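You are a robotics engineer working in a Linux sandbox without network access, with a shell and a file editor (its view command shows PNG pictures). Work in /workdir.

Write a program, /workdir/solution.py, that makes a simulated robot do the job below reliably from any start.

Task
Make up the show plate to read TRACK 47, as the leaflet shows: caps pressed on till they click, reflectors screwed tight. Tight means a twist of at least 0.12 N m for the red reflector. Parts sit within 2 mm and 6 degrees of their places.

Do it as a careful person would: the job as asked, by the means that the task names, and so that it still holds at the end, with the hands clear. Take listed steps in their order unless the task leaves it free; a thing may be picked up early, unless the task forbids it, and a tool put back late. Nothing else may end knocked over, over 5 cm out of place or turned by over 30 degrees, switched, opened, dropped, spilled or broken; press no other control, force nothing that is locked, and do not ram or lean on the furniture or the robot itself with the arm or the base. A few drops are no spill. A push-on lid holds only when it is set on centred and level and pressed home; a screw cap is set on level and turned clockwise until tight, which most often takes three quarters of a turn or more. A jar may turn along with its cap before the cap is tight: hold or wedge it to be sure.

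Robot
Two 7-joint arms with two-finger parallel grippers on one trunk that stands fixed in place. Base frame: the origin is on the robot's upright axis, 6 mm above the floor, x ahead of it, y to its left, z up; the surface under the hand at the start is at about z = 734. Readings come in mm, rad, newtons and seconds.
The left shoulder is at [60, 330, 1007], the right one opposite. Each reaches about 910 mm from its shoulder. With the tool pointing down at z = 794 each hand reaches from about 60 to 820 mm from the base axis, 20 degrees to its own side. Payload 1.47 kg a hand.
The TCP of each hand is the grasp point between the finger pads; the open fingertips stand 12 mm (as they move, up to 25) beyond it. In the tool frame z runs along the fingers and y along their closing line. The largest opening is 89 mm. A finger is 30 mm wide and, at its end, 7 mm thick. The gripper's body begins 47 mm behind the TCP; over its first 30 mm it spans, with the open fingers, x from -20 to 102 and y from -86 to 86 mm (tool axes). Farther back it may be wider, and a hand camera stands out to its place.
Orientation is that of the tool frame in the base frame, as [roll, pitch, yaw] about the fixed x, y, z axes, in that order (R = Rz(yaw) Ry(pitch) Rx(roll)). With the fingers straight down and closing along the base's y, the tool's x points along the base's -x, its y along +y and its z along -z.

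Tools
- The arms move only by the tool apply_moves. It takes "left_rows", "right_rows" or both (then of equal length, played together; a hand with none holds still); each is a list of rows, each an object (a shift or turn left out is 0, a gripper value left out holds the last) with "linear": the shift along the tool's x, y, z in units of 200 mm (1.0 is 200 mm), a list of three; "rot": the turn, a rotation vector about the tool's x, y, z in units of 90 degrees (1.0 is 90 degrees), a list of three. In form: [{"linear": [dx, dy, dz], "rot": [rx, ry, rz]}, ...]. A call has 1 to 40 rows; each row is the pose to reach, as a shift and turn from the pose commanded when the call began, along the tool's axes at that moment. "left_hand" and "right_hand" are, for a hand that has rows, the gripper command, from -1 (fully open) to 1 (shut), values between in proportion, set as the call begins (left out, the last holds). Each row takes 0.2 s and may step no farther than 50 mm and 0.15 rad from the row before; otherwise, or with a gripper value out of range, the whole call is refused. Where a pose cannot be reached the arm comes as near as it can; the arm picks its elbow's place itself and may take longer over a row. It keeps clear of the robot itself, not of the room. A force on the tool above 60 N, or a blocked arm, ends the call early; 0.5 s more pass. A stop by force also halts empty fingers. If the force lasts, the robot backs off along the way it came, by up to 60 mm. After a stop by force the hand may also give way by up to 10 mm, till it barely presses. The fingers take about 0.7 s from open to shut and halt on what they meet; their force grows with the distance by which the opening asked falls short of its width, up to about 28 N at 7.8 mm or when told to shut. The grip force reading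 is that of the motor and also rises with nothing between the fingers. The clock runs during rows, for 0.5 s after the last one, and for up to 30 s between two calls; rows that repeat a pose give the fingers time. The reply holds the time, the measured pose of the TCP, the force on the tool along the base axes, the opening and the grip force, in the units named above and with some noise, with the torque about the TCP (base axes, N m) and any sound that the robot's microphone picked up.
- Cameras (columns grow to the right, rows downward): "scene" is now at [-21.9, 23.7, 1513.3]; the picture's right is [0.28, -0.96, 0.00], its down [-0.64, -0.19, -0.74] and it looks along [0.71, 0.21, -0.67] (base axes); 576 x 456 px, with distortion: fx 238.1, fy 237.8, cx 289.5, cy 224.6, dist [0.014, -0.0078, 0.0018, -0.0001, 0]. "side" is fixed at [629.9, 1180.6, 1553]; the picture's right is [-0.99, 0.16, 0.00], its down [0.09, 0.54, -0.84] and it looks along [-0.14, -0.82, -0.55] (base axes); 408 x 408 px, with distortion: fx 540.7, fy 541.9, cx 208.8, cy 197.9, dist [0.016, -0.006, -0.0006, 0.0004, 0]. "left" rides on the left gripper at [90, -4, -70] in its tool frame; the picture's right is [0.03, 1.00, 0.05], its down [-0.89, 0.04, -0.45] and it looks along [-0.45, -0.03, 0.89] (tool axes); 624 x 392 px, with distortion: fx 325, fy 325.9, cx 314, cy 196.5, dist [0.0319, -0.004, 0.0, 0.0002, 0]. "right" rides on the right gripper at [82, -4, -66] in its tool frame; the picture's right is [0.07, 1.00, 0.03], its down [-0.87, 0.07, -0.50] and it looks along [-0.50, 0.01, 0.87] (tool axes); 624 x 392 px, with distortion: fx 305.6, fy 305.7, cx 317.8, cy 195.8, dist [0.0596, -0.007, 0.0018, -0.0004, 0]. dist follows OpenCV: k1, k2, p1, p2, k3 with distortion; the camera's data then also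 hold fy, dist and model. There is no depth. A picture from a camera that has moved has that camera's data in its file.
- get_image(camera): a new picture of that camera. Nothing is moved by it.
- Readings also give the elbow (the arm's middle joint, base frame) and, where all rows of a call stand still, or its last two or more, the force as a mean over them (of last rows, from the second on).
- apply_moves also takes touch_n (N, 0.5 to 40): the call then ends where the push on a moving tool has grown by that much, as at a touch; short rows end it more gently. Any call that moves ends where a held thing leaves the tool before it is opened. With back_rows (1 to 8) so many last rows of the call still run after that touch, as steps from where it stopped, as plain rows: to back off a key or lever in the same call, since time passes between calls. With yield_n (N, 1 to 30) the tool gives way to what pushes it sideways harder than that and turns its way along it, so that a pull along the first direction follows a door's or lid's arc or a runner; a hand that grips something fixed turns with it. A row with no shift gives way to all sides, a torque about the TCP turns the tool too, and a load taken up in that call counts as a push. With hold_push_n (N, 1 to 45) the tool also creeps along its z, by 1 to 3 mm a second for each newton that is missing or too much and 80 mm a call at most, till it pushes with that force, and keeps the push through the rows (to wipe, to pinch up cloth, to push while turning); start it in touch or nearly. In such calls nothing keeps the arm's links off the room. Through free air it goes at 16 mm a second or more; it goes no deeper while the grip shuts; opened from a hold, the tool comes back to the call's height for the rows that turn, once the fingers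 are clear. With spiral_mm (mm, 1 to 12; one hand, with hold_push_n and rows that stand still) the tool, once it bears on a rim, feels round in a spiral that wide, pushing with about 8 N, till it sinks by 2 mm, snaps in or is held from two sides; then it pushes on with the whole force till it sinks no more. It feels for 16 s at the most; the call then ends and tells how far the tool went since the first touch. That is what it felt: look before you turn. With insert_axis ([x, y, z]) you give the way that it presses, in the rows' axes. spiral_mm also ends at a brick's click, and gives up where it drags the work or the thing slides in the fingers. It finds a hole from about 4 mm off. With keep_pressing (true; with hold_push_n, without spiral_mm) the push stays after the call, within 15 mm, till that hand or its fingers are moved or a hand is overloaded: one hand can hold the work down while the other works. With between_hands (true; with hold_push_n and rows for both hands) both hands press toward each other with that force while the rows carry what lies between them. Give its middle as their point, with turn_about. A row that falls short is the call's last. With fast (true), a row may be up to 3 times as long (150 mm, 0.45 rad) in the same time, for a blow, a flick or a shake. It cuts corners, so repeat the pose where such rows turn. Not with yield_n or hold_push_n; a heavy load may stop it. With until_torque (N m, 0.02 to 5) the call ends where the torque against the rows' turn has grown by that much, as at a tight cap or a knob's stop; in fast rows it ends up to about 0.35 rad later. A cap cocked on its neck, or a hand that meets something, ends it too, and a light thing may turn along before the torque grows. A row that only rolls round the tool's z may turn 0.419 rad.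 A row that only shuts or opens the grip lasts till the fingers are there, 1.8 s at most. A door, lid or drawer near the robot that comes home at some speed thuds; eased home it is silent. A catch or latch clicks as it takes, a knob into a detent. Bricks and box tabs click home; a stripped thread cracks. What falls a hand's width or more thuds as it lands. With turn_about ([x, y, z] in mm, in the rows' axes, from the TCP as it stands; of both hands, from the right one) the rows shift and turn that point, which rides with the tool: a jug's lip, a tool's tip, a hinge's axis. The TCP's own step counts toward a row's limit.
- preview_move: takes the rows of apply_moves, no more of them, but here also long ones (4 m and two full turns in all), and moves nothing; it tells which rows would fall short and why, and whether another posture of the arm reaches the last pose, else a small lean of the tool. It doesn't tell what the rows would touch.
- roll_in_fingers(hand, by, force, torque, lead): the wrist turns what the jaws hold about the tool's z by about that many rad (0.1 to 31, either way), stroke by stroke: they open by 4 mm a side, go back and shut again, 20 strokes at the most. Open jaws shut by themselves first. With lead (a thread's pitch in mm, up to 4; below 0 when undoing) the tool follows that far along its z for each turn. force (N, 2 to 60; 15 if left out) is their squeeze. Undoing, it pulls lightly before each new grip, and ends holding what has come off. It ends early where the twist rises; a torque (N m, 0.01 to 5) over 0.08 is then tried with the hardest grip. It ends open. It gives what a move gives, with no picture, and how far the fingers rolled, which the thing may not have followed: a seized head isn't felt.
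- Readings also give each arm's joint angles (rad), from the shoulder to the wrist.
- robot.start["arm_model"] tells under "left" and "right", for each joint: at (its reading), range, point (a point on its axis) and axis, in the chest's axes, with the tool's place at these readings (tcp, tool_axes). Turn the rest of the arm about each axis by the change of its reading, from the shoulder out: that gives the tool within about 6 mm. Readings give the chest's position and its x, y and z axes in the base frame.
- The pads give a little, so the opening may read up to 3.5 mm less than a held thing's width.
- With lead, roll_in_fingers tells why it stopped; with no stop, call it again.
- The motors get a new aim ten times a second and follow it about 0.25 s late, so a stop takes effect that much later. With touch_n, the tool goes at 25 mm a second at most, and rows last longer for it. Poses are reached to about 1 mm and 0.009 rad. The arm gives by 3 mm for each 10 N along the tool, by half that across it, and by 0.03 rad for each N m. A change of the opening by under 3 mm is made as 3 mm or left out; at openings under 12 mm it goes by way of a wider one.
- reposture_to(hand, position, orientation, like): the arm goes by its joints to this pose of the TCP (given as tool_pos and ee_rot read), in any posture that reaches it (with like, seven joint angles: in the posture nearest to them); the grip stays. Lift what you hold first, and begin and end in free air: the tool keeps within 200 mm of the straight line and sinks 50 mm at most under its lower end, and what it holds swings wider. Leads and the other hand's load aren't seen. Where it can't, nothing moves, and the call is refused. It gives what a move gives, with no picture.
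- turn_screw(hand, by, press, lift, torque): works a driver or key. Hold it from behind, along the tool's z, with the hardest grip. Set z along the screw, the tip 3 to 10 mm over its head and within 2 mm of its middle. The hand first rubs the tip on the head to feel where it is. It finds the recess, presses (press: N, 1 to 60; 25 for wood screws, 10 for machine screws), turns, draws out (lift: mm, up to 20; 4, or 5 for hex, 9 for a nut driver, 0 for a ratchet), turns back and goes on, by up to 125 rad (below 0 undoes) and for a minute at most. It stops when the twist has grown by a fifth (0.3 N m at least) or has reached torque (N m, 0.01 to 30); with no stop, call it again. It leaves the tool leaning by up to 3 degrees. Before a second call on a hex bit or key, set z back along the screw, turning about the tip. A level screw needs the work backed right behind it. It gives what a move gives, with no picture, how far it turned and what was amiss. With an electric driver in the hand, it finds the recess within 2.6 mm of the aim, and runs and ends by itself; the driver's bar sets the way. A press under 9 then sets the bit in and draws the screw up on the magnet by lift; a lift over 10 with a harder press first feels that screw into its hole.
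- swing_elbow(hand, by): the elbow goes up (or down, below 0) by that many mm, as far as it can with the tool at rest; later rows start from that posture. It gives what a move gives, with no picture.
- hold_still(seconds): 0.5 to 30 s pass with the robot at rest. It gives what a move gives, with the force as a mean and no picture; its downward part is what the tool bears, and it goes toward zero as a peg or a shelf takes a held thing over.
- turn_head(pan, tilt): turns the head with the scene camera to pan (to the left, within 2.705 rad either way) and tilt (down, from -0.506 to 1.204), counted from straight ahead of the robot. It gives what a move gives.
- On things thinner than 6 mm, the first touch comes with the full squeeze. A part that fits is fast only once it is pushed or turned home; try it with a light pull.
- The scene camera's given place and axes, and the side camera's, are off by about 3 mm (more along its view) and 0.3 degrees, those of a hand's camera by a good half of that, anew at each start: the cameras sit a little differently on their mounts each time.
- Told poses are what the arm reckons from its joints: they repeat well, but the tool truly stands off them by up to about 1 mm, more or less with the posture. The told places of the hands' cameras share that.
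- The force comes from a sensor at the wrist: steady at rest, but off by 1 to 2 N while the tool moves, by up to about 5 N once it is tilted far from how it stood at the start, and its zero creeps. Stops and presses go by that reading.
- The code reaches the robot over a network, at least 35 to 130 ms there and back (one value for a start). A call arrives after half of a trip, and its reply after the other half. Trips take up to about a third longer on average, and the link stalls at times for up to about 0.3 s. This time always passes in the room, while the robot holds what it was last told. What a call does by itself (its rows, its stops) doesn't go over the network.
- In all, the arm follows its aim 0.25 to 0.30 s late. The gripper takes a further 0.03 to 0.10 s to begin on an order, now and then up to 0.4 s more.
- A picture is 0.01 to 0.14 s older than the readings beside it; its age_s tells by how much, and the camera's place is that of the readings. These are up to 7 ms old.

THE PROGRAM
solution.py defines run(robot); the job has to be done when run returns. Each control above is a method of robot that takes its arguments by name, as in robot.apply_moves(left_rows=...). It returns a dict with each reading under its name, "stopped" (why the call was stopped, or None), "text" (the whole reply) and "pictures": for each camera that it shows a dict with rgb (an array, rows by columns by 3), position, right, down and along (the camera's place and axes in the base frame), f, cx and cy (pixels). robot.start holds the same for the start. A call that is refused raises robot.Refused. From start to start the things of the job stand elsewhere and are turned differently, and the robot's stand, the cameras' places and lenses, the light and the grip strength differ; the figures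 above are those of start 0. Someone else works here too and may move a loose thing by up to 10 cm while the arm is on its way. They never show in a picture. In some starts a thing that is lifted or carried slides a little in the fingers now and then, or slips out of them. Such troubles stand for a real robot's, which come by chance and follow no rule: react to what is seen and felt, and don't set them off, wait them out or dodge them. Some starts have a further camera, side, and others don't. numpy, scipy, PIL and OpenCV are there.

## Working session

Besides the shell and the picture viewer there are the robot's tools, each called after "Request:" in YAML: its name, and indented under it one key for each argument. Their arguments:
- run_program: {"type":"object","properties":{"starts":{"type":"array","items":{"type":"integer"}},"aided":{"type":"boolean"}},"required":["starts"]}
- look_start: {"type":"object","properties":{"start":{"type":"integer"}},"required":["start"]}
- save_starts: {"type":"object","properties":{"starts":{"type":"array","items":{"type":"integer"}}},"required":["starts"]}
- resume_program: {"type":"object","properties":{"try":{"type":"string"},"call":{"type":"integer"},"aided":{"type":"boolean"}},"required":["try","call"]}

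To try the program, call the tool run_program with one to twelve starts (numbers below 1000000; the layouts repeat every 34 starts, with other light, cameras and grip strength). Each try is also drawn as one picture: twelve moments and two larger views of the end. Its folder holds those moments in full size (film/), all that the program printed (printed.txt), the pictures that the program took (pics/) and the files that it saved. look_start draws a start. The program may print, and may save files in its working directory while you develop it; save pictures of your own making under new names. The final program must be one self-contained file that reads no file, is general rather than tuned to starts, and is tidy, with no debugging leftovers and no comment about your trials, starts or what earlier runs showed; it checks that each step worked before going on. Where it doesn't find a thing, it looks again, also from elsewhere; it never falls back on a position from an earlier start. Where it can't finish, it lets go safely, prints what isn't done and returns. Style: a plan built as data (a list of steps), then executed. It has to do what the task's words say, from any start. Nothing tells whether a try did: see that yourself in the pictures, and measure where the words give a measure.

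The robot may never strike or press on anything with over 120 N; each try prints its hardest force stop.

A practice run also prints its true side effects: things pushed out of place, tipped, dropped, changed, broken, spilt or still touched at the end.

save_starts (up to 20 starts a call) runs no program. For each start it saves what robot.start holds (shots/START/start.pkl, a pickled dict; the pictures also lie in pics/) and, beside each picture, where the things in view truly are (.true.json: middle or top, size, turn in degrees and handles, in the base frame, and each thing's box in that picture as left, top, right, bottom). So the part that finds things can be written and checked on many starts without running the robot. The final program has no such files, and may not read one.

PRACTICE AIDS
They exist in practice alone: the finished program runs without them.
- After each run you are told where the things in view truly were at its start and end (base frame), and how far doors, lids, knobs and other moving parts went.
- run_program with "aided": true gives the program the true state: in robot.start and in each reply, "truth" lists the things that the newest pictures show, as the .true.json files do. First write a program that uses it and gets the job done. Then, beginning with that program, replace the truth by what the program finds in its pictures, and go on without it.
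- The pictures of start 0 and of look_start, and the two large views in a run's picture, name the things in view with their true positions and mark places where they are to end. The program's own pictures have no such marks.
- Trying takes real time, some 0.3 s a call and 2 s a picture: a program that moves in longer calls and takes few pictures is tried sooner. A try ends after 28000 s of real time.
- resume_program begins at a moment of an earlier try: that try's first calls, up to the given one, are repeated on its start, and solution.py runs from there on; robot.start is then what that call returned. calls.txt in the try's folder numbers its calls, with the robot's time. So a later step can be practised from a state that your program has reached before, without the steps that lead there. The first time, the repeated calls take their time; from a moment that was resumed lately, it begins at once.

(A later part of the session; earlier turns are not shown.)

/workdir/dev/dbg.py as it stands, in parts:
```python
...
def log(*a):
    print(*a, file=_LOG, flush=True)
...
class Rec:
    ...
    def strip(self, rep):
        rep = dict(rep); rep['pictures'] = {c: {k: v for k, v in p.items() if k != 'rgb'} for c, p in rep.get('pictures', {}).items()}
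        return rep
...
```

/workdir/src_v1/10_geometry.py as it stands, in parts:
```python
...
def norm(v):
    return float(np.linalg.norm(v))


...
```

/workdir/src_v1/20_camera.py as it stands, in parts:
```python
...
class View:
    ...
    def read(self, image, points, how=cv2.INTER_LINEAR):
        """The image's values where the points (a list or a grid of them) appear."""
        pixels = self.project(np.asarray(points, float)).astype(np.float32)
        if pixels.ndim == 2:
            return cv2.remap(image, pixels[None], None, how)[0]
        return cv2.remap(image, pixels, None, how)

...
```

Request:
run_program:
  starts: [0,1,6,8,9,12,27,33]
  aided: true

```text
start 0: the program ran to its end; ended at 1269 s after 664 calls; force stops 0; side effects: none; picture: runs/027_start0/film.png
truly, at the start (base frame, mm): letter t tile middle [423.0, 358.0, 739.0], turned 104.0 degrees; letter r tile middle [631.0, 284.0, 739.0], turned 98.0 degrees; letter a tile middle [804.0, 339.0, 739.0], turned 137.0 degrees; letter c tile middle [732.0, 221.0, 739.0], turned -62.0 degrees; letter k tile middle [388.0, 266.0, 739.0], turned -17.0 degrees; figure four tile middle [721.0, 305.0, 739.0], turned 77.0 degrees; figure seven tile middle [485.0, 136.0, 739.0], turned 0.0 degrees; clamp rail middle [677.0, 150.0, 739.0], turned -77.0 degrees; clamp rail middle [735.0, 57.0, 739.0], turned -87.0 degrees; black push cap middle [635.0, -195.0, 740.0], turned -51.0 degrees; black push cap middle [683.0, -173.0, 740.0], turned 31.0 degrees; black push cap middle [866.0, -251.0, 740.0], turned -6.0 degrees; black push cap middle [674.0, -257.0, 740.0], turned -107.0 degrees; red reflector middle [463.0, 15.0, 742.0], turned 4.0 degrees; red reflector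 middle [663.0, -53.0, 742.0], turned 92.0 degrees; figure one tile middle [520.0, 269.0, 739.0], turned -72.0 degrees
truly, at the end (base frame, mm): letter t tile middle [583.0, 132.0, 746.0], turned -89.0 degrees; letter r tile middle [583.0, 103.0, 746.0], turned -89.0 degrees; letter a tile middle [584.0, 74.0, 746.0], turned -89.0 degrees; letter c tile middle [585.0, 45.0, 746.0], turned -89.0 degrees; letter k tile middle [586.0, 17.0, 746.0], turned -89.0 degrees; figure four tile middle [587.0, -22.0, 746.0], turned -89.0 degrees; figure seven tile middle [587.0, -51.0, 746.0], turned -89.0 degrees; clamp rail middle [617.0, 41.0, 749.0], turned -89.0 degrees; clamp rail middle [553.0, 40.0, 749.0], turned -89.0 degrees; black push cap middle [551.0, 119.0, 761.0], turned 85.0 degrees; black push cap middle [615.0, 121.0, 761.0], turned 81.0 degrees; black push cap middle [618.0, -38.0, 761.0], turned -105.0 degrees; red reflector middle [582.0, 163.0, 757.0], turned -146.0 degrees; red reflector middle [588.0, -81.0, 757.0], turned -58.0 degrees; figure one tile middle [520.0, 269.0, 739.0], turned -72.0 degrees; purple bolt pot middle [506.0, 489.0, 762.0], turned -79.0 degrees
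Once more, since the part slipped from the left hand.
Once more, since the part slipped from the left hand.
Done: the plate reads TRACK 47.

start 1: the program ran to its end; ended at 1287 s after 864 calls; force stops 0; side effects: none; picture: runs/027_start1/film.png
truly, at the start (base frame, mm): letter t tile middle [427.0, 360.0, 736.0], turned 143.0 degrees; letter r tile middle [406.0, 266.0, 736.0], turned 77.0 degrees; letter a tile middle [424.0, 105.0, 736.0], turned -141.0 degrees; letter c tile middle [708.0, 352.0, 736.0], turned -28.0 degrees; letter k tile middle [586.0, 399.0, 736.0], turned 4.0 degrees; figure four tile middle [682.0, 185.0, 736.0], turned -79.0 degrees; figure seven tile middle [738.0, 250.0, 736.0], turned 150.0 degrees; clamp rail middle [665.0, 30.0, 736.0], turned -83.0 degrees; clamp rail middle [763.0, 5.0, 736.0], turned 92.0 degrees; black push cap middle [553.0, -280.0, 737.0], turned -169.0 degrees; black push cap middle [815.0, -238.0, 737.0], turned -152.0 degrees; black push cap middle [698.0, -105.0, 737.0], turned 129.0 degrees; black push cap middle [462.0, -211.0, 737.0], turned 52.0 degrees; red reflector middle [683.0, -345.0, 739.0], turned 37.0 degrees; red reflector middle [580.0, -225.0, 739.0], turned 152.0 degrees; show plate back middle [585.0, 10.0, 746.0], turned -90.0 degrees
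truly, at the end (base frame, mm): letter t tile middle [584.0, 100.0, 742.0], turned -90.0 degrees; letter r tile middle [584.0, 72.0, 742.0], turned -90.0 degrees; letter a tile middle [585.0, 44.0, 742.0], turned -90.0 degrees; letter c tile middle [585.0, 15.0, 742.0], turned -90.0 degrees; letter k tile middle [586.0, -13.0, 742.0], turned -90.0 degrees; figure four tile middle [585.0, -51.0, 742.0], turned -90.0 degrees; figure seven tile middle [585.0, -79.0, 742.0], turned -90.0 degrees; clamp rail middle [616.0, 11.0, 746.0], turned -90.0 degrees; clamp rail middle [553.0, 11.0, 746.0], turned 90.0 degrees; black push cap middle [616.0, 89.0, 758.0], turned 129.0 degrees; black push cap middle [553.0, 89.0, 758.0], turned -38.0 degrees; red reflector middle [683.0, -345.0, 739.0], turned 37.0 degrees; red reflector middle [580.0, -225.0, 739.0], turned 152.0 degrees; figure one tile middle [506.0, 255.0, 736.0], turned -84.0 degrees; letter p tile middle [578.0, 296.0, 736.0], turned -113.0 degrees; purple bolt pot middle [521.0, 436.0, 758.0], turned -139.0 degrees
Once more, since the part doesn't go into its seat.
Once more, since the part doesn't go into its seat.
Once more, since the part doesn't go into its seat.
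Once more, since the part doesn't go into its seat.
Once more, since the part doesn't go into its seat.
Stopped, since neither hand can get at the cap. Not done: press the bottom right cap on; screw the left reflector tight; screw the right reflector tight.

start 6: the program ran to its end; ended at 1080 s after 602 calls; force stops 0; side effects: none; picture: runs/027_start6/film.png
truly, at the start (base frame, mm): letter t tile middle [594.0, 393.0, 751.0], turned 114.0 degrees; letter r tile middle [455.0, 300.0, 751.0], turned -114.0 degrees; letter a tile middle [763.0, 403.0, 751.0], turned -40.0 degrees; letter c tile middle [735.0, 280.0, 751.0], turned 115.0 degrees; letter k tile middle [828.0, 348.0, 751.0], turned -47.0 degrees; figure four tile middle [668.0, 217.0, 751.0], turned -75.0 degrees; figure seven tile middle [570.0, 223.0, 751.0], turned -35.0 degrees; clamp rail middle [763.0, 93.0, 752.0], turned -102.0 degrees; clamp rail middle [829.0, 138.0, 752.0], turned -83.0 degrees; black push cap middle [551.0, 75.0, 752.0], turned -178.0 degrees; black push cap middle [632.0, -223.0, 752.0], turned 161.0 degrees; black push cap middle [520.0, -108.0, 752.0], turned -166.0 degrees; black push cap middle [659.0, -339.0, 752.0], turned 51.0 degrees; red reflector middle [722.0, -235.0, 755.0], turned 143.0 degrees; red reflector middle [702.0, -160.0, 755.0], turned -74.0 degrees; show plate back middle [653.0, 26.0, 762.0], turned -89.0 degrees
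truly, at the end (base frame, mm): letter t tile middle [652.0, 116.0, 758.0], turned -89.0 degrees; letter r tile middle [652.0, 88.0, 758.0], turned -89.0 degrees; letter a tile middle [653.0, 59.0, 758.0], turned -89.0 degrees; letter c tile middle [653.0, 31.0, 758.0], turned -89.0 degrees; letter k tile middle [653.0, 2.0, 758.0], turned -89.0 degrees; figure four tile middle [654.0, -36.0, 758.0], turned -89.0 degrees; figure seven tile middle [655.0, -66.0, 758.0], turned -89.0 degrees; clamp rail middle [497.0, 102.0, 752.0], turned -88.0 degrees; clamp rail middle [497.0, 112.0, 763.0], turned 92.0 degrees; black push cap middle [551.0, 75.0, 752.0], turned -178.0 degrees; black push cap middle [632.0, -223.0, 752.0], turned 161.0 degrees; black push cap middle [520.0, -108.0, 752.0], turned -166.0 degrees; black push cap middle [659.0, -339.0, 752.0], turned 51.0 degrees; red reflector middle [722.0, -235.0, 755.0], turned 143.0 degrees; red reflector middle [702.0, -160.0, 755.0], turned -74.0 degrees; purple bolt pot middle [581.0, 495.0, 776.0], turned -116.0 degrees
Once more, since the tile 7 has moved.
Once more, since the part doesn't go into its seat.
Once more, since the part doesn't go into its seat.
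Stopped, since no rail is to be seen. Not done: lay the top clamp rail over its pins; lay the bottom clamp rail over its pins; press the top left cap on; press the bottom left cap on; press the top right cap on; press the bottom right cap on; screw the left reflector tight; screw the right reflector tight.

start 8: the program ran to its end; ended at 1353 s after 762 calls; force stops 0; side effects: none; picture: runs/027_start8/film.png
truly, at the start (base frame, mm): letter t tile middle [569.0, 216.0, 753.0], turned -123.0 degrees; letter r tile middle [481.0, 84.0, 753.0], turned 103.0 degrees; letter a tile middle [706.0, 294.0, 753.0], turned 84.0 degrees; letter c tile middle [668.0, 377.0, 753.0], turned 31.0 degrees; letter k tile middle [424.0, 327.0, 753.0], turned -83.0 degrees; figure four tile middle [544.0, 424.0, 753.0], turned -54.0 degrees; figure seven tile middle [812.0, 302.0, 753.0], turned 45.0 degrees; clamp rail middle [661.0, -78.0, 753.0], turned -95.0 degrees; clamp rail middle [716.0, -2.0, 753.0], turned -103.0 degrees; black push cap middle [480.0, -72.0, 754.0], turned 107.0 degrees; black push cap middle [447.0, -20.0, 754.0], turned -146.0 degrees; black push cap middle [656.0, -306.0, 754.0], turned 27.0 degrees; black push cap middle [465.0, -251.0, 754.0], turned -133.0 degrees; red reflector middle [527.0, -189.0, 756.0], turned -95.0 degrees; red reflector middle [565.0, -336.0, 756.0], turned 48.0 degrees; figure one tile middle [523.0, 319.0, 753.0], turned -147.0 degrees
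truly, at the end (base frame, mm): letter t tile middle [578.0, 96.0, 760.0], turned -91.0 degrees; letter r tile middle [578.0, 68.0, 760.0], turned -91.0 degrees; letter a tile middle [578.0, 41.0, 760.0], turned -91.0 degrees; letter c tile middle [577.0, 13.0, 760.0], turned -91.0 degrees; letter k tile middle [577.0, -14.0, 760.0], turned -91.0 degrees; figure four tile middle [576.0, -51.0, 760.0], turned -91.0 degrees; figure seven tile middle [576.0, -79.0, 760.0], turned -91.0 degrees; clamp rail middle [607.0, 8.0, 763.0], turned -91.0 degrees; clamp rail middle [547.0, 8.0, 763.0], turned -91.0 degrees; black push cap middle [548.0, 84.0, 774.0], turned 106.0 degrees; black push cap middle [608.0, 83.0, 774.0], turned -147.0 degrees; black push cap middle [545.0, -67.0, 774.0], turned 71.0 degrees; black push cap middle [606.0, -68.0, 774.0], turned -134.0 degrees; red reflector middle [579.0, 125.0, 771.0], turned 148.0 degrees; red reflector middle [575.0, -108.0, 771.0], turned -103.0 degrees; figure one tile middle [523.0, 319.0, 753.0], turned -147.0 degrees
Once more, since the tile T has moved.
Once more, since the part slipped from the left hand.
Once more, since the part doesn't go into its seat.
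Done: the plate reads TRACK 47.

start 9: the program ran to its end; ended at 1339 s after 760 calls; force stops 0; side effects: none; picture: runs/027_start9/film.png
truly, at the start (base frame, mm): letter t tile middle [673.0, 186.0, 747.0], turned 129.0 degrees; letter r tile middle [480.0, 194.0, 747.0], turned 80.0 degrees; letter a tile middle [481.0, 78.0, 747.0], turned -149.0 degrees; letter c tile middle [475.0, 301.0, 747.0], turned -1.0 degrees; letter k tile middle [798.0, 262.0, 747.0], turned 100.0 degrees; figure four tile middle [541.0, 296.0, 747.0], turned -133.0 degrees; figure seven tile middle [716.0, 225.0, 747.0], turned 40.0 degrees; clamp rail middle [469.0, -126.0, 747.0], turned 62.0 degrees; clamp rail middle [741.0, 5.0, 747.0], turned 107.0 degrees; black push cap middle [765.0, -171.0, 748.0], turned -12.0 degrees; black push cap middle [730.0, -258.0, 748.0], turned 125.0 degrees; black push cap middle [617.0, -277.0, 748.0], turned -126.0 degrees; black push cap middle [461.0, -349.0, 748.0], turned -45.0 degrees; red reflector middle [670.0, -302.0, 751.0], turned -67.0 degrees; red reflector middle [759.0, -313.0, 751.0], turned 50.0 degrees; figure one tile middle [596.0, 203.0, 747.0], turned -53.0 degrees
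truly, at the end (base frame, mm): letter t tile middle [617.0, 16.0, 754.0], turned -86.0 degrees; letter r tile middle [619.0, -12.0, 754.0], turned -85.0 degrees; letter a tile middle [622.0, -40.0, 754.0], turned -85.0 degrees; letter c tile middle [624.0, -68.0, 754.0], turned -85.0 degrees; letter k tile middle [626.0, -96.0, 754.0], turned -85.0 degrees; figure four tile middle [629.0, -133.0, 754.0], turned -85.0 degrees; figure seven tile middle [632.0, -162.0, 754.0], turned -85.0 degrees; clamp rail middle [656.0, -71.0, 757.0], turned 95.0 degrees; clamp rail middle [593.0, -76.0, 757.0], turned 95.0 degrees; black push cap middle [600.0, -153.0, 769.0], turned 89.0 degrees; black push cap middle [587.0, 2.0, 769.0], turned 130.0 degrees; black push cap middle [662.0, -147.0, 769.0], turned -121.0 degrees; red reflector middle [634.0, -192.0, 765.0], turned 67.0 degrees; red reflector middle [614.0, 46.0, 765.0], turned -131.0 degrees; purple bolt pot middle [534.0, 372.0, 773.0], turned -129.0 degrees; blue bolt pot middle [621.0, 392.0, 773.0], turned 170.0 degrees
Once more, since the part slipped from the left hand.
Once more, since the part slipped from the right hand.
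Once more, since the part doesn't go into its seat.
Done: the plate reads TRACK 47.

start 12: the program ran to its end; ended at 534 s after 240 calls; force stops 0; side effects: none; picture: runs/027_start12/film.png
truly, at the start (base frame, mm): letter t tile middle [722.0, 312.0, 751.0], turned 42.0 degrees; letter r tile middle [729.0, 184.0, 751.0], turned 161.0 degrees; letter a tile middle [707.0, -33.0, 751.0], turned -179.0 degrees; letter c tile middle [662.0, 185.0, 751.0], turned -95.0 degrees; letter k tile middle [699.0, 252.0, 751.0], turned 90.0 degrees; figure four tile middle [492.0, 275.0, 751.0], turned -23.0 degrees; figure seven tile middle [575.0, 328.0, 751.0], turned 52.0 degrees; clamp rail middle [512.0, -21.0, 752.0], turned -81.0 degrees; clamp rail middle [792.0, -44.0, 752.0], turned -87.0 degrees; black push cap middle [594.0, -282.0, 752.0], turned 104.0 degrees; black push cap middle [691.0, -227.0, 752.0], turned 168.0 degrees; black push cap middle [754.0, -267.0, 752.0], turned -179.0 degrees; black push cap middle [631.0, -442.0, 752.0], turned -24.0 degrees; red reflector middle [674.0, -297.0, 755.0], turned 53.0 degrees; red reflector middle [697.0, -107.0, 755.0], turned -59.0 degrees; show plate back middle [607.0, -56.0, 762.0], turned -85.0 degrees
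truly, at the end (base frame, mm): letter t tile middle [599.0, 35.0, 758.0], turned -85.0 degrees; letter r tile middle [609.0, 7.0, 760.0], turned -84.0 degrees; letter a tile middle [707.0, -33.0, 751.0], turned -179.0 degrees; letter c tile middle [662.0, 185.0, 751.0], turned -95.0 degrees; letter k tile middle [699.0, 252.0, 751.0], turned 90.0 degrees; figure four tile middle [492.0, 275.0, 751.0], turned -23.0 degrees; figure seven tile middle [575.0, 328.0, 751.0], turned 52.0 degrees; clamp rail middle [512.0, -21.0, 752.0], turned -81.0 degrees; clamp rail middle [792.0, -44.0, 752.0], turned -87.0 degrees; black push cap middle [594.0, -282.0, 752.0], turned 104.0 degrees; black push cap middle [691.0, -227.0, 752.0], turned 168.0 degrees; black push cap middle [754.0, -267.0, 752.0], turned -179.0 degrees; black push cap middle [631.0, -442.0, 752.0], turned -24.0 degrees; red reflector middle [674.0, -297.0, 755.0], turned 53.0 degrees; red reflector middle [697.0, -107.0, 755.0], turned -59.0 degrees; purple bolt pot middle [469.0, 391.0, 775.0], turned -169.0 degrees
Once more, since the part slipped from the left hand.
Once more, since the part slipped from the left hand.
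Stopped, since no tile R is to be seen. Not done: lay tile R in its pocket; lay tile A in its pocket; lay tile C in its pocket; lay tile K in its pocket; lay tile 4 in its pocket; lay tile 7 in its pocket; lay the top clamp rail over its pins; lay the bottom clamp rail over its pins; press the top left cap on; press the bottom left cap on; press the top right cap on; press the bottom right cap on; screw the left reflector tight; screw the right reflector tight.

start 27: the program ran to its end; ended at 2460 s after 1654 calls; force stops 0; side effects: none; picture: runs/027_start27/film.png
truly, at the start (base frame, mm): letter t tile middle [424.0, 5.0, 752.0], turned 7.0 degrees; letter r tile middle [569.0, 278.0, 752.0], turned -47.0 degrees; letter a tile middle [670.0, 301.0, 752.0], turned 160.0 degrees; letter c tile middle [760.0, 42.0, 752.0], turned 165.0 degrees; letter k tile middle [754.0, 134.0, 752.0], turned 36.0 degrees; figure four tile middle [798.0, 179.0, 752.0], turned -143.0 degrees; figure seven tile middle [465.0, 219.0, 752.0], turned -51.0 degrees; clamp rail middle [687.0, -84.0, 753.0], turned -97.0 degrees; clamp rail middle [732.0, -122.0, 753.0], turned -97.0 degrees; black push cap middle [608.0, -321.0, 753.0], turned -96.0 degrees; black push cap middle [696.0, -259.0, 753.0], turned 72.0 degrees; black push cap middle [712.0, 47.0, 753.0], turned -20.0 degrees; black push cap middle [499.0, -318.0, 753.0], turned 40.0 degrees; red reflector middle [370.0, -272.0, 756.0], turned -4.0 degrees; red reflector middle [447.0, -407.0, 756.0], turned 156.0 degrees; figure one tile middle [607.0, 148.0, 752.0], turned -157.0 degrees
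truly, at the end (base frame, mm): letter t tile middle [604.0, -4.0, 759.0], turned -95.0 degrees; letter r tile middle [601.0, -33.0, 759.0], turned -95.0 degrees; letter a tile middle [599.0, -61.0, 759.0], turned -95.0 degrees; letter c tile middle [596.0, -89.0, 759.0], turned -95.0 degrees; letter k tile middle [594.0, -117.0, 759.0], turned -95.0 degrees; figure four tile middle [591.0, -156.0, 759.0], turned -95.0 degrees; figure seven tile middle [588.0, -184.0, 759.0], turned -95.0 degrees; clamp rail middle [627.0, -97.0, 762.0], turned -95.0 degrees; clamp rail middle [691.0, -114.0, 756.0], turned -104.0 degrees; black push cap middle [608.0, -321.0, 753.0], turned -96.0 degrees; black push cap middle [696.0, -259.0, 753.0], turned 72.0 degrees; black push cap middle [712.0, 47.0, 753.0], turned -20.0 degrees; black push cap middle [499.0, -318.0, 753.0], turned 40.0 degrees; red reflector middle [370.0, -272.0, 756.0], turned -4.0 degrees; red reflector middle [447.0, -407.0, 756.0], turned 156.0 degrees; purple bolt pot middle [602.0, 342.0, 775.0], turned -150.0 degrees
Once more, since the tile T has moved.
Once more, since the part doesn't go into its seat.
Once more, since the part doesn't go into its seat.
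Once more, since the part doesn't go into its seat.
Once more, since the part doesn't go into its seat.
Once more, since the part doesn't go into its seat.
Once more, since the part doesn't go into its seat.
Once more, since the part doesn't go into its seat.
Once more, since the rail has slid in the fingers.
Once more, since the part doesn't go into its seat.
Once more, since the part doesn't go into its seat.
Once more, since the part doesn't go into its seat.
Once more, since the part doesn't go into its seat.
Once more, since the part doesn't go into its seat.
Once more, since the part doesn't go into its seat.
Once more, since the part doesn't go into its seat.
Once more, since the part slipped from the right hand.
Stopped, since no rail is to be seen. Not done: lay the bottom clamp rail over its pins; press the top left cap on; press the bottom left cap on; press the top right cap on; press the bottom right cap on; screw the left reflector tight; screw the right reflector tight.

start 33: the program ran to its end; ended at 430 s after 198 calls; force stops 0; side effects: none; picture: runs/027_start33/film.png
truly, at the start (base frame, mm): letter t tile middle [484.0, 116.0, 752.0], turned -45.0 degrees; letter r tile middle [830.0, 275.0, 752.0], turned -159.0 degrees; letter a tile middle [749.0, 46.0, 752.0], turned -46.0 degrees; letter c tile middle [573.0, 117.0, 752.0], turned -87.0 degrees; letter k tile middle [868.0, 150.0, 752.0], turned 75.0 degrees; figure four tile middle [700.0, 176.0, 752.0], turned 122.0 degrees; figure seven tile middle [495.0, -92.0, 752.0], turned -16.0 degrees; clamp rail middle [726.0, -189.0, 753.0], turned 86.0 degrees; clamp rail middle [777.0, -116.0, 753.0], turned -90.0 degrees; black push cap middle [641.0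, -321.0, 753.0], turned 167.0 degrees; black push cap middle [619.0, -495.0, 753.0], turned -78.0 degrees; black push cap middle [698.0, -327.0, 753.0], turned 83.0 degrees; black push cap middle [426.0, -288.0, 753.0], turned 145.0 degrees; red reflector middle [635.0, -370.0, 756.0], turned 158.0 degrees; red reflector middle [573.0, -384.0, 756.0], turned 136.0 degrees; gold bolt pot middle [605.0, 490.0, 774.0], turned -19.0 degrees
truly, at the end (base frame, mm): letter t tile middle [645.0, 14.0, 761.0], turned -97.0 degrees; letter r tile middle [830.0, 275.0, 752.0], turned -159.0 degrees; letter a tile middle [749.0, 46.0, 752.0], turned -46.0 degrees; letter c tile middle [573.0, 117.0, 752.0], turned -87.0 degrees; letter k tile middle [868.0, 150.0, 752.0], turned 75.0 degrees; figure four tile middle [700.0, 176.0, 752.0], turned 122.0 degrees; figure seven tile middle [495.0, -92.0, 752.0], turned -16.0 degrees; clamp rail middle [726.0, -189.0, 753.0], turned 86.0 degrees; clamp rail middle [777.0, -116.0, 753.0], turned -90.0 degrees; black push cap middle [641.0, -321.0, 753.0], turned 167.0 degrees; black push cap middle [619.0, -495.0, 753.0], turned -78.0 degrees; black push cap middle [698.0, -327.0, 753.0], turned 83.0 degrees; red reflector middle [635.0, -370.0, 756.0], turned 158.0 degrees; red reflector middle [573.0, -384.0, 756.0], turned 136.0 degrees; purple bolt pot middle [609.0, 413.0, 774.0], turned -99.0 degrees; figure one tile middle [590.0, 192.0, 752.0], turned -84.0 degrees
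Once more, since the part slipped from the left hand.
Stopped, since no tile T is to be seen. Not done: lay tile T in its pocket; lay tile R in its pocket; lay tile A in its pocket; lay tile C in its pocket; lay tile K in its pocket; lay tile 4 in its pocket; lay tile 7 in its pocket; lay the top clamp rail over its pins; lay the bottom clamp rail over its pins; press the top left cap on; press the bottom left cap on; press the top right cap on; press the bottom right cap on; screw the left reflector tight; screw the right reflector tight.
```

```bash
cd /workdir
cat > dev/G <<'E'
#!/usr/bin/env python3
# G run: one line per take with insert gaps
import sys,re,glob
for d in sys.argv[1:]:
    print('---',d); cur=''; n=0
    for l in open(f'/workdir/runs/{d}/log.txt'):
        m=re.match(r'   #(\d+)',l)
        if m: n=int(m.group(1))
        if l.startswith(' = take'):
            if cur and ('!' in cur or cur.count(',')>1): print(cur)
            elif cur: print(end='['+cur.split(' ',1)[1].split(' g')[0]+cur.split(':')[1]+'] ')
            m=re.match(r' = take (.*) (l|r)\w+ (\w)\w+ .* grip \[(.*?)\]',l); cur=f"#{n} {m[1].replace('tile ','')} {m[2]}{m[3]} g{'/'.join(m[4].replace('.','').split())}:"
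        elif 'gap[insert]' in l: cur+=' '+str(round(float(l.split()[-1]),1))+','
        elif l.startswith('!!'): cur+=f' !#{n} '+l[11:].strip()[-18:]
    print(cur)
E
chmod +x dev/G; dev/G 027_start{0,1,6,8,9,12,27,33}
```

```text
--- 027_start0
[T lf 0.5,] [R lf 1.9,] [A lS] [A lf 0.6,] [C lS] #185 C lf g180/-0/0: !#196 from the left hand
[C lf 1.1,] [K lf 0.6,] [4 lf 0.1,] [7 lf 0.6,] [rail lf 0.1,] #317 rail lS g0/-0/6: !#328 from the left hand
[rail lS] [rail lf 0.6,] [cap rS] [cap lf 1.9,] [cap rS] [cap lf 1.9,] [cap rf 1.4,] [cap rS] [cap rf 1.1,] [reflector lf 3.5,] #623 reflector rf g180/-0/0: 2.8,
--- 027_start1
[T lf 0.8,] #99 R lf g180/-0/0: 4.2, 1.6,
[A lf 0.6,] [C lf 0.9,] [K lS] [K lf 1.4,] [4 lf 1.1,] [7 lf 0.7,] #262 rail lf g180/-0/0: 17.9, 17.8, 17.8, 17.9, 18.0, 18.0, 18.0, 17.9, 17.8, 17.9, 17.9, 18.0, !#327 t go into its seat
#343 rail lf g180/-0/0: 18.0, 18.0, 18.1, 17.9, 18.0, 17.9, 18.1, 17.9, 18.0, 18.0, 17.9, 18.0, !#407 t go into its seat
[rail lf 0.9,] [rail lS] #464 rail lf g180/-0/0: 17.2, 17.6, 17.4, 17.4, 17.5, 17.4, 17.5, 17.3, 17.4, 17.2, 17.5, 17.4, !#529 t go into its seat
#545 rail lf g180/-0/0: 17.6, 17.5, 17.7, 17.7, 17.7, 17.7, 17.7, 17.4, 17.4, 17.5, 17.6, 17.6, !#609 t go into its seat
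#625 rail lf g180/-0/0: 17.5, 17.5, 17.8, 17.5, 17.5, 17.6, 17.4, 17.6, 17.6, 17.8, 17.6, 17.4, !#689 t go into its seat
[rail lf 0.7,] [cap rf 1.8,] [cap rS] [cap lf 1.6,] #823 cap rf g-150/-0/0: 1.6,
--- 027_start6
[T lS] [T lf 1.2,] [R lf 1.6,] [A lS] [A lf 0.5,] [C lf 1.0,] [K lS] [K lf 1.2,] [4 lf 1.3,] #273 7 lS g0/-0/0: !#276 e tile 7 has moved
[7 lS] [7 rf 0.5,] [rail lS] #347 rail lf g180/-0/0: 17.7, 17.7, 17.8, 17.7, 17.9, 17.7, 17.7, 17.8, 17.7, 17.7, 17.6, 17.8, !#412 t go into its seat
[rail lS] #445 rail lf g0/-0/0: 19.2, 19.4, 19.1, 19.1, 19.4, 19.4, 19.1, 19.2, 19.2, 19.3, 19.3, 19.3, !#510 t go into its seat
--- 027_start8
#76 T lf g180/-0/0: !#84 e tile T has moved
[T lf 0.5,] #115 R lf g180/-0/0: !#128 from the left hand
[R lS] [R lf 0.7,] [A lf 0.5,] [C lS] [C lf 0.7,] [K lf 0.5,] [4 lS] [4 lf 0.2,] [7 lS] [7 lf 0.7,] [rail lS] #369 rail lf g180/-0/0: 16.7, 16.5, 16.7, 16.7, 16.5, 16.4, 16.2, 16.6, 16.5, 16.6, 16.4, 16.6, !#434 t go into its seat
[rail lf -0.3,] [rail lS] [rail lf -0.2,] [cap lf 1.4,] [cap lf 1.6,] [cap rf 2.1,] [cap rf 2.1,] [reflector rS] [reflector lf 4.4,] #723 reflector rf g165/-0/0: 3.9,
--- 027_start9
[T lf 0.1,] [R lf 1.5,] [A lf 0.3,] [C lS] #166 C lf g180/-0/0: !#177 from the left hand
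#187 C rf g180/-0/0: !#199 rom the right hand
#206 C rf g180/-0/0: 4.3, 1.1,
[K lS] [K lf 0.6,] [4 lS] #295 4 rf g180/-0/0: 4.0, 1.2,
[7 lS] #344 7 rf g180/-0/0: 2.6, 2.6, 2.5, 2.5, 4.7, 2.7, 4.7, 5.4, 2.6, 5.1, 5.1, 2.4, !#414 t go into its seat
[7 rf 0.4,] [rail rf 0.3,] [rail lS] [rail lf 0.5,] [cap rf 1.6,] [cap rf 2.1,] [cap rf 2.1,] [cap rS] [cap rf 1.7,] [reflector rf 3.8,] #720 reflector rf g-165/-0/0: 3.8,
--- 027_start12
[T lS] [T lf 0.2,] #118 R lS g90/-0/0: !#131 from the left hand
#138 R lf g180/-0/0: 5.9, !#159 from the left hand
--- 027_start27
#76 T lf g180/-0/0: !#79 e tile T has moved
[T lf 1.1,] [R lS] [R lf 1.4,] [A lS] [A lf 1.1,] [C lS] [C lf 0.9,] [K lS] [K lf 1.3,] [4 lS] [4 rf 0.6,] [7 lS] [7 rf 0.3,] #384 rail rf g0/-0/0: 17.3, 17.4, 17.2, 17.3, 17.3, 17.0, 17.2, 17.2, 17.2, 17.2, 17.2, 17.1, !#449 t go into its seat
#465 rail rf g0/-0/0: 17.4, 17.3, 17.3, 17.4, 17.5, 17.6, 17.3, 17.3, 17.4, 17.4, 17.4, 17.4, !#529 t go into its seat
#545 rail rf g0/-0/0: 17.2, 17.1, 17.2, 17.1, 17.1, 17.1, 17.1, 17.1, 17.1, 17.2, 17.1, 17.4, !#609 t go into its seat
#625 rail rf g0/-0/0: 17.1, 17.3, 17.1, 17.2, 17.2, 17.2, 17.2, 17.2, 17.3, 17.2, 17.3, 17.2, !#689 t go into its seat
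#705 rail rf g0/-0/0: 17.3, 17.4, 17.3, 17.3, 17.3, 17.3, 17.1, 17.1, 17.3, 17.2, 17.2, 17.1, !#769 t go into its seat
#785 rail rf g0/-0/0: 17.5, 17.6, 17.4, 17.3, 17.5, 17.6, 17.3, 17.4, 17.4, 17.5, 17.5, 17.5, !#850 t go into its seat
[rail rf -0.5,] #888 rail rf g0/-0/0: 17.5, 17.7, 17.5, 17.5, 17.6, 17.4, 17.5, 17.5, 17.6, 17.7, 17.6, 17.5, !#953 t go into its seat
#970 rail rf g0/-0/0: !#983 lid in the fingers
#998 rail rf g0/-0/0: 17.4, 17.7, 17.6, 17.4, 17.4, 17.5, 17.4, 17.5, 17.3, 17.6, 17.5, 17.4, !#1062 t go into its seat
#1078 rail rf g0/-0/0: 17.1, 17.0, 17.1, 17.0, 17.1, 17.2, 17.2, 17.2, 17.1, 17.1, 17.1, 17.2, !#1142 t go into its seat
#1158 rail rf g0/-0/0: 17.2, 17.2, 17.3, 17.2, 17.2, 17.2, 17.2, 17.1, 17.2, 17.1, 17.1, 16.9, !#1222 t go into its seat
#1238 rail rf g0/-0/0: 17.5, 17.1, 17.3, 17.4, 17.6, 17.3, 17.2, 17.2, 17.2, 17.2, 17.3, 17.3, !#1302 t go into its seat
#1318 rail rf g0/-0/0: 17.0, 17.2, 17.1, 17.2, 17.2, 17.4, 17.0, 17.1, 17.4, 17.1, 17.0, 17.2, !#1382 t go into its seat
#1398 rail rf g0/-0/0: 18.5, 18.5, 18.7, 18.5, 18.7, 18.6, 18.5, 18.6, 18.4, 18.6, 18.4, 18.5, !#1462 t go into its seat
#1478 rail rf g0/-0/0: 17.2, 17.4, 17.2, 17.3, 17.2, 17.3, 17.5, 17.4, 17.3, 17.3, 17.3, 17.3, !#1542 t go into its seat
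#1559 rail rf g0/-0/0: !#1571 rom the right hand
--- 027_start33
#76 T lf g180/-0/0: 5.4, 5.2, 5.2, 5.3, !#111 from the left hand
```

```bash
cd /workdir && awk '/== rail/{f=1} f&&/sight|held_pose|plate_in|take/{print} /== cap/{exit}' runs/027_start1/log.txt | head -24 | cut -c1-140; awk '/== rail/{f=1} f&&/true clamp/{print}' runs/027_start1/log.txt | head -5
```

```text
 = take rail left final [665.27  30.31 730.03] [  0.    0.  -82.7] grip [180.  -0.   0.] [ 0.  0. 30.] -> [615.44  10.77 739.73] [ -0.    0.
  sight [-0.83 -0.56 -0.62] [ 0.   0.  -0.1] at [664.6  31.1 729.4]
  sight [12.    0.25 -0.04] [ 0.   0.  -0.1] at [666.4  19.2 730. ]
  fit[held_pose] rail share 0.60/73 d [-0.   -0.16 -0.48] [ 0.   0.  -0.1] at [615.3  10.5 771.4] s0.9997 
  fit[plate_in] plate share 0.57/35 d [-0.26  0.12 -0.12] [0. 0. 0.] at [584.   10.9 729.9] s0.9997 
  fit[held_pose] rail share 0.63/73 d [ 0.   -0.02 -0.35] [0. 0. 0.] at [615.4  11.5 764.4] s0.9997 
  fit[plate_in] plate share 0.63/52 d [-0.75  0.11 -0.13] [0. 0. 0.] at [584.   11.4 729.9] s0.9997 
 = take rail left final [665.02  30.58 730.04] [  0.    0.  -82.6] grip [180.  -0.   0.] [ 0.  0. 30.] -> [615.44  10.77 739.73] [ -0.    0.
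  sight [ 0.29 -0.04 -0.59] [0.  0.  0.1] at [665.   30.3 729.4]
  sight [12.   -0.09 -0.04] [ 0.   0.  -0.2] at [666.5  18.4 730.2]
  fit[held_pose] rail share 0.66/73 d [ 0.   -0.11 -0.56] [0.  0.  0.1] at [615.    9.9 771.2] s0.9997 
  fit[plate_in] plate share 0.64/36 d [-0.07 -0.04 -0.09] [0. 0. 0.] at [583.8  10.7 730. ] s0.9997 
  fit[held_pose] rail share 0.63/73 d [ 0.   -0.06 -0.34] [-0.  0.  0.] at [615.1  11.1 764.2] s0.9997 
  fit[plate_in] plate share 0.62/39 d [-0.05  0.01 -0.19] [ 0.  0. -0.] at [583.8  10.7 729.9] s0.9997 
 = take rail left final [664.49  30.12 730.03] [  0.    0.  -82.8] grip [180.  -0.   0.] [ 0.  0. 30.] -> [615.44  10.77 739.73] [ -0.    0.
  sight [-0.05  0.43 -0.7 ] [0. 0. 0.] at [664.9  30.2 729.3]
  sight [ 0.4   0.02 -0.04] [0. 0. 0.] at [665.   29.8 729.9]
  fit[held_pose] rail share 0.73/73 d [-0.12 -0.15 -0.32] [ 0.   0.  -0.1] at [615.1  11.  771. ] s0.9997 
  fit[plate_in] plate share 0.67/39 d [-0.27 -0.16 -0.16] [0. 0. 0.] at [583.7  10.9 729.9] s0.9997 
  fit[held_pose] rail share 0.77/73 d [ 0.06 -0.05 -0.26] [0. 0. 0.] at [615.3  11.  764.5] s0.9997 
  fit[plate_in] plate share 0.68/38 d [-0.46 -0.01 -0.18] [ 0.  0. -0.] at [583.8  11.1 729.9] s0.9997 
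  fit[plate_in] plate share 0.60/94 d [-0.39  0.1  -0.06] [ 0.  0. -0.] at [583.9  11.  730. ] s0.9997 
 = take rail left STAGE [760.77   5.64 730.03] [  0.    0.  -88.2] grip [ 0. -0. 11.] [-45.  -4.  29.] -> [488.87  10.18 730.11] [ -0.    0.
  sight [ 0.36  1.36 -0.42] [ 0.   0.  -0.1] at [762.1   5.3 729.6]
     true clamp rail [665.0, 30.0, 736.0] yaw -83.0 tilt 0 in tool [ 0.6  0.1 66. ]
     true clamp rail [665.0, 30.0, 736.0] yaw -83.0 tilt 0 in tool [ 1.2 -0.4 18.4]
     true clamp rail [616.0, 22.0, 778.0] yaw -89.0 tilt 0 in tool [-11.2  -1.   23.6]
     true clamp rail [616.0, 23.0, 771.0] yaw -89.0 tilt 0 in tool [-11.2  -0.9  23.5]
     true clamp rail [666.0, 30.0, 736.0] yaw -83.0 tilt 0 in tool [  9.2   5.4 143.7]
```

```bash
cd /workdir && sed -n '/#76 /,/#114 /p' runs/027_start33/log.txt | sed 's/q3=[-0-9.]*//; s/apply//' | grep -v ' pic' | cut -c1-165
```

```text
   #76 129.5  l 3  [540.2, -30.0, 813.9] F[-0.1, -0.2, 0.0] Tz0.02 w20.1  
  fit[<genexpr>] plate share 0.66/3466 d [-0.74  0.71  0.  ] [-0.   0.1  0.1] at [634.5 -79.5 747.8] s1.0138 [ 1.9  0.3  0.1 -3.1 -2.7 -1.5]
  fit[<genexpr>] plate share 0.57/3461 d [ 0.76 -0.75  0.  ] [-0.  -0.1  0.1] at [634.5 -79.5 747.8] s1.0144 [ 1.9  0.1  0.1 -3.5 -2.1 -1.6]
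== tile T (-89.85, 0, 6.1) call 76
 = take tile T left final [483.98 115.72 747.83] [  0.    0.  -44.7] grip [180.  -0.   0.] [-8.  0. 28.] -> [643.88  11.01 754.18] [ -0.    0.1 -95.9]
   #77 137.8 repos l 0  [538.5, -29.6, 814.3] F[-0.1, 0.4, 0.1] Tz0.0 w20.1  
   #78 140.7  l 10 {'left_hand': -0.29} [478.3, 121.3, 817.6] F[0.1, 0.0, 0.1] Tz0.01 w56.7  
     true letter t tile [484.0, 116.0, 752.0] yaw -45.0 tilt 0 in tool [ 7.6 -0.4 65.6]
  sight [ 0.69  0.07 -0.12] [0.  0.  0.1] at [484.5 115.3 747.7]
   #80 141.8  l 2  [478.2, 121.4, 817.5] F[0.1, 0.1, 0.0] Tz0.01 w56.7  
   #81 144.2  l 9 {'touch_n': 2.5} [479.0, 120.8, 774.0] F[-0.1, 0.2, -0.2] Tz0.04 w56.7  
   #82 146.3  l 14 {'touch_n': 2.5} [478.4, 121.2, 768.9] F[0.0, -0.1, 0.6] Tz0.03 w56.7  row 8: touch
   #83 147.3  l 2  [478.6, 121.1, 768.7] F[-1.5, 0.5, 4.4] Tz0.04 w57.3  
  gap[touch_table] tile -0.38
     true letter t tile [484.0, 116.0, 752.0] yaw -45.0 tilt 0 in tool [ 7.4 -0.1 16.7]
  sight [ 0.17 -0.21  0.03] [ 0.   0.  -0.3] at [484.5 115.  747.6]
   #85 148.3  l 2  [478.9, 120.9, 775.4] F[0.0, 0.0, 0.0] Tz0.01 w56.7  
   #86 149.7  l 3 {'left_hand': 0.12} [479.0, 120.9, 775.6] F[-0.2, -0.3, 0.1] Tz0.02 w43.5  
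   #87 151.5  l 6  [479.0, 120.9, 818.4] F[-0.1, -0.1, -0.5] Tz0.01 w43.5  
   #88 152.5 repos l 0  [479.0, 120.9, 817.3] F[-0.2, 0.3, -0.2] Tz0.02 w43.5  
   #89 155.4  l 11  [643.9, 19.1, 817.5] F[-0.5, 0.1, -0.1] Tz0.01 w43.2  
     true letter t tile [643.0, 12.0, 792.0] yaw -96.0 tilt 5 in tool [ 7.2  0.2 25.5]
  fit[held_pose] tile T share 0.55/143 d [ 2.59 -0.33  0.05] [ 0.   0.  -0.2] at [642.3   8.7 789.5] s1.0130 
  fit[plate_in] plate share 0.60/157 d [ 0.7  -0.29  0.33] [-0.  0.  0.] at [634.1 -80.2 748.2] s1.0130 
   #91 157.0  l 5 {'touch_n': 3} [645.3, 21.3, 799.9] F[-0.2, 0.0, 0.3] Tz0.02 w43.2  
     true letter t tile [645.0, 14.0, 774.0] yaw -96.0 tilt 5 in tool [ 7.3 -0.4 25.9]
  fit[held_pose] tile T share 0.57/143 d [ 0.32 -0.14  0.45] [ 0.   0.  -0.1] at [643.6  10.6 772.1] s1.0130 
  fit[plate_in] plate share 0.60/165 d [ 0.77 -0.26  0.31] [0. 0. 0.] at [634.1 -80.2 748.1] s1.0130 
   #93 158.2  l 3 {'touch_n': 3} [645.2, 21.3, 793.6] F[0.1, 0.0, -0.1] Tz0.01 w43.2  
   #94 160.7  l 16 {'touch_n': 2.5} [645.5, 20.9, 787.6] F[-0.4, 0.1, 0.4] Tz0.03 w43.2  row 10: touch
   #95 161.7  l 2  [645.6, 20.8, 787.5] F[-2.1, 1.2, 3.5] Tz0.01 w43.2  
  gap[insert] tile 5.44
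   #96 162.4  l 1  [645.3, 21.1, 789.5] F[-0.1, -0.3, -0.2] Tz0.0 w43.2  
   #97 163.2  l 1  [645.1, 21.1, 789.2] F[0.0, 0.0, 0.0] Tz0.0 w43.2  
   #98 164.9  l 12 {'touch_n': 2.5} [645.1, 20.9, 787.2] F[0.0, 0.5, 0.4] Tz0.03 w43.2  row 6: touch
   #99 165.9  l 2  [645.4, 20.6, 787.3] F[-0.8, 0.6, 3.6] Tz0.04 w43.2  
  gap[insert] tile 5.24
   #100 166.6  l 1  [644.3, 20.9, 788.8] F[-0.2, 0.1, -0.1] Tz0.02 w43.2  
   #101 167.4  l 1  [644.5, 21.8, 789.2] F[-0.3, 0.0, 0.1] Tz0.02 w43.2  
   #102 168.9  l 12 {'touch_n': 2.5} [644.6, 21.5, 787.4] F[0.0, 0.4, 0.9] Tz0.02 w43.2  row 5: touch
   #103 169.9  l 2  [644.7, 21.4, 787.3] F[0.6, 0.1, 2.8] Tz0.02 w43.2  
  gap[insert] tile 5.24
   #104 170.6  l 1  [644.2, 21.5, 789.2] F[-0.3, -0.1, -0.3] Tz0.03 w43.2  
   #105 171.4  l 1  [645.3, 20.5, 790.2] F[-0.2, 0.1, 0.0] Tz0.03 w43.2  
   #106 172.9  l 12 {'touch_n': 2.5} [645.3, 20.2, 787.5] F[-0.4, 0.4, 0.7] Tz0.02 w43.2  row 5: touch
   #107 173.9  l 2  [645.4, 20.1, 787.4] F[-1.7, 1.0, 3.1] Tz0.0 w43.2  
  gap[insert] tile 5.34
   #108 174.7  l 1  [645.1, 20.4, 789.5] F[-0.2, -0.1, 0.3] Tz0.01 w43.2  
   #109 175.4  l 1  [645.1, 21.5, 789.4] F[-0.1, 0.4, -0.2] Tz0.01 w43.2  
   #110 177.0  l 12 {'touch_n': 2.5} [645.7, 22.4, 787.6] F[-0.1, 0.0, 0.3] Tz0.03 w43.2  row 5: touch
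   #111 178.0  l 2  [645.6, 21.4, 790.4] F[-2.9, 1.3, 6.4] Tz0.04 w36.3  
!! TROUBLE the part slipped from the left hand
   #112 179.8  l 3 {'left_hand': -0.08} [645.7, 21.5, 790.3] F[-0.4, 0.1, -0.3] Tz0.01 w48.0  
   #113 181.3  l 5  [645.7, 21.7, 817.4] F[-0.4, 0.2, -0.1] Tz0.0 w48.0  
   #114 182.3 repos l 0  [646.0, 22.1, 817.4] F[-0.1, 0.0, -0.2] Tz0.01 w48.0  
```

```bash
cd /workdir && cat > dev/D <<'E'
#!/usr/bin/env python3
# D runs: each trouble (slip / moved) with the call before it and the first truth after it
import sys,re,pickle,numpy as np
for d in sys.argv[1:]:
    L=open(f'/workdir/runs/{d}/log.txt').read().split('\n'); C=pickle.load(open(f'/workdir/runs/{d}/calls.pkl','rb'))
    for i,l in enumerate(L):
        m=re.match(r'   #(\d+)',l)
        if m: n=int(m.group(1)); last=l if 'pic' not in l else last
        if l.startswith(' = take'): tk=re.match(r' = take (.*) (l|r)\w+ (\w)\w+ \[(.*?)\].* grip \[(.*?)\]',l)
        if l.startswith('!!') and 'seat' not in l:
            nm=tk[1].lower(); key={'tile 4':'four','tile 7':'seven'}.get(nm,f' {nm[-1]} tile' if 'tile' in nm else nm); p=np.array(eval(re.search(r'(\[[-\d., ]+\]) F',last)[1]))
            T=[t for c in C[n:n+14] if not isinstance(c[2],str) and c[0]=='get_image' for t in c[2].get('truth') or [] if key in t['name'] and 'centre' in t]
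            t=min(T[::-1],key=lambda t:np.linalg.norm(t['centre'][:2]-p[:2])) if T else None
            print(d[4:],f'#{n}',tk[1],tk[2]+tk[3],'/'.join(tk[5].replace('.','').split()),l[11:][-22:],'| from',np.round(np.float64(tk[4].split())).astype(int),'hand',p.round().astype(int),'| lies',t and (t['centre'],t['yaw'],t['tilt']))
E
chmod +x dev/D; dev/D 026_start9 027_start{0,1,6,8,9,12,27,33}; dev/D 021_start3 023_start3
```

```text
start9 #111 tile R lf 180/-0/0 ped from the left hand | from [479 194 742] hand [481 198 812] | lies ([480.0, 190.0, 747.0], 89.0, 0)
start9 #173 tile C lS 180/-8/0  shut to 44 mm, not 42 | from [474 301 742] hand [472 299 769] | lies ([476.0, 299.0, 747.0], -1.0, 0)
start9 #191 tile C lS 180/-8/0  shut to 45 mm, not 42 | from [475 299 742] hand [473 298 769] | lies ([476.0, 302.0, 747.0], -1.0, 0)
start9 #207 tile C lS 180/-8/0  shut to 45 mm, not 42 | from [475 302 742] hand [473 301 769] | lies ([476.0, 299.0, 747.0], 0.0, 0)
start9 #223 tile C lS 180/-8/0  shut to 45 mm, not 42 | from [475 299 742] hand [474 298 769] | lies ([477.0, 298.0, 747.0], 0.0, 0)
start9 #239 tile C lS 180/-8/0  shut to 48 mm, not 42 | from [476 298 742] hand [474 297 768] | lies ([477.0, 298.0, 747.0], 1.0, 0)
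start9 #255 tile C lS 180/-8/0  shut to 45 mm, not 42 | from [476 297 742] hand [475 297 769] | lies ([478.0, 294.0, 747.0], 1.0, 0)
start9 #271 tile C lS 180/-8/0  shut to 45 mm, not 42 | from [477 293 742] hand [476 292 769] | lies ([479.0, 292.0, 747.0], 1.0, 0)
start9 #287 tile C lS 180/-8/0  shut to 44 mm, not 42 | from [478 292 742] hand [477 290 769] | lies ([480.0, 289.0, 747.0], 1.0, 0)
start9 #303 tile C lS 180/-8/0  shut to 47 mm, not 42 | from [479 288 742] hand [477 288 768] | lies ([480.0, 288.0, 747.0], 1.0, 0)
start0 #196 tile C lf 180/-0/0 ped from the left hand | from [491 -53 735] hand [496 -51 804] | lies ([491.0, -50.0, 739.0], 2.0, 0)
start0 #328 rail lS 0/-0/6 ped from the left hand | from [735  56 735] hand [728  55 804] | lies ([735.0, 56.0, 739.0], -97.0, 0)
start6 #276 tile 7 lS 0/-0/0 the tile 7 has moved | from [570 221 747] hand [570 221 816] | lies ([538.0, 269.0, 751.0], -34.0, 0)
start8 #84 tile T lf 180/-0/0 the tile T has moved | from [569 215 748] hand [574 222 770] | lies ([504.0, 201.0, 753.0], -119.0, 0)
start8 #128 tile R lf 180/-0/0 ped from the left hand | from [481  85 748] hand [506  82 818] | lies ([499.0, 81.0, 753.0], 46.0, 0)
start9 #177 tile C lf 180/-0/0 ped from the left hand | from [ 535 -140  742] hand [ 538 -140  811] | lies ([540.0, -141.0, 747.0], 13.0, 0)
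start9 #199 tile C rf 180/-0/0 ed from the right hand | from [ 540 -143  742] hand [ 574 -115  812] | lies ([545.0, -124.0, 747.0], 11.0, 0)
start12 #131 tile R lS 90/-0/0 ped from the left hand | from [729 184 747] hand [638 102 814] | lies ([656.0, 126.0, 751.0], 91.0, 0)
start12 #159 tile R lf 180/-0/0 ped from the left hand | from [655 126 747] hand [603   4 790] | lies ([609.0, 7.0, 760.0], -84.0, 4)
start27 #79 tile T lf 180/-0/0 the tile T has moved | from [425   4 748] hand [417   4 817] | lies ([515.0, -23.0, 752.0], 10.0, 0)
start27 #983 rail rf 0/-0/0 as slid in the fingers | from [ 730 -129  748] hand [563 -91 818] | lies ([563.0, -103.0, 792.0], -95.0, 1)
start27 #1571 rail rf 0/-0/0 ed from the right hand | from [ 728 -130  748] hand [ 645 -101  819] | lies ([627.0, -97.0, 762.0], -95.0, 0)
start33 #111 tile T lf 180/-0/0 ped from the left hand | from [484 116 748] hand [646  21 790] | lies ([645.0, 14.0, 761.0], -97.0, 7)
start3 #117 tile T lf 180/-0/0 is in the fingers' way | from [632 237 736] hand [636 244 768] | lies ([599.0, 276.0, 742.0], -118.0, 0)
start3 #166 tile R lf 0/-0/0 ped from the left hand | from [443 -53 737] hand [442 -52 808] | lies ([444.0, -53.0, 742.0], 118.0, 0)
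start3 #230 tile A lf 180/-0/0 the tile A has moved | from [478 -34 737] hand [478 -34 806] | lies ([473.0, -33.0, 742.0], 2.0, 0)
start3 #441 rail lf 180/-0/0 ped from the left hand | from [476  -3 737] hand [476  -3 809] | lies ([473.0, -4.0, 746.0], -96.0, 90)
start3 #463 rail lS 0/-0/-6 ped from the left hand | from [670 -35 736] hand [555  66 806] | lies ([473.0, -4.0, 746.0], -96.0, 90)
```

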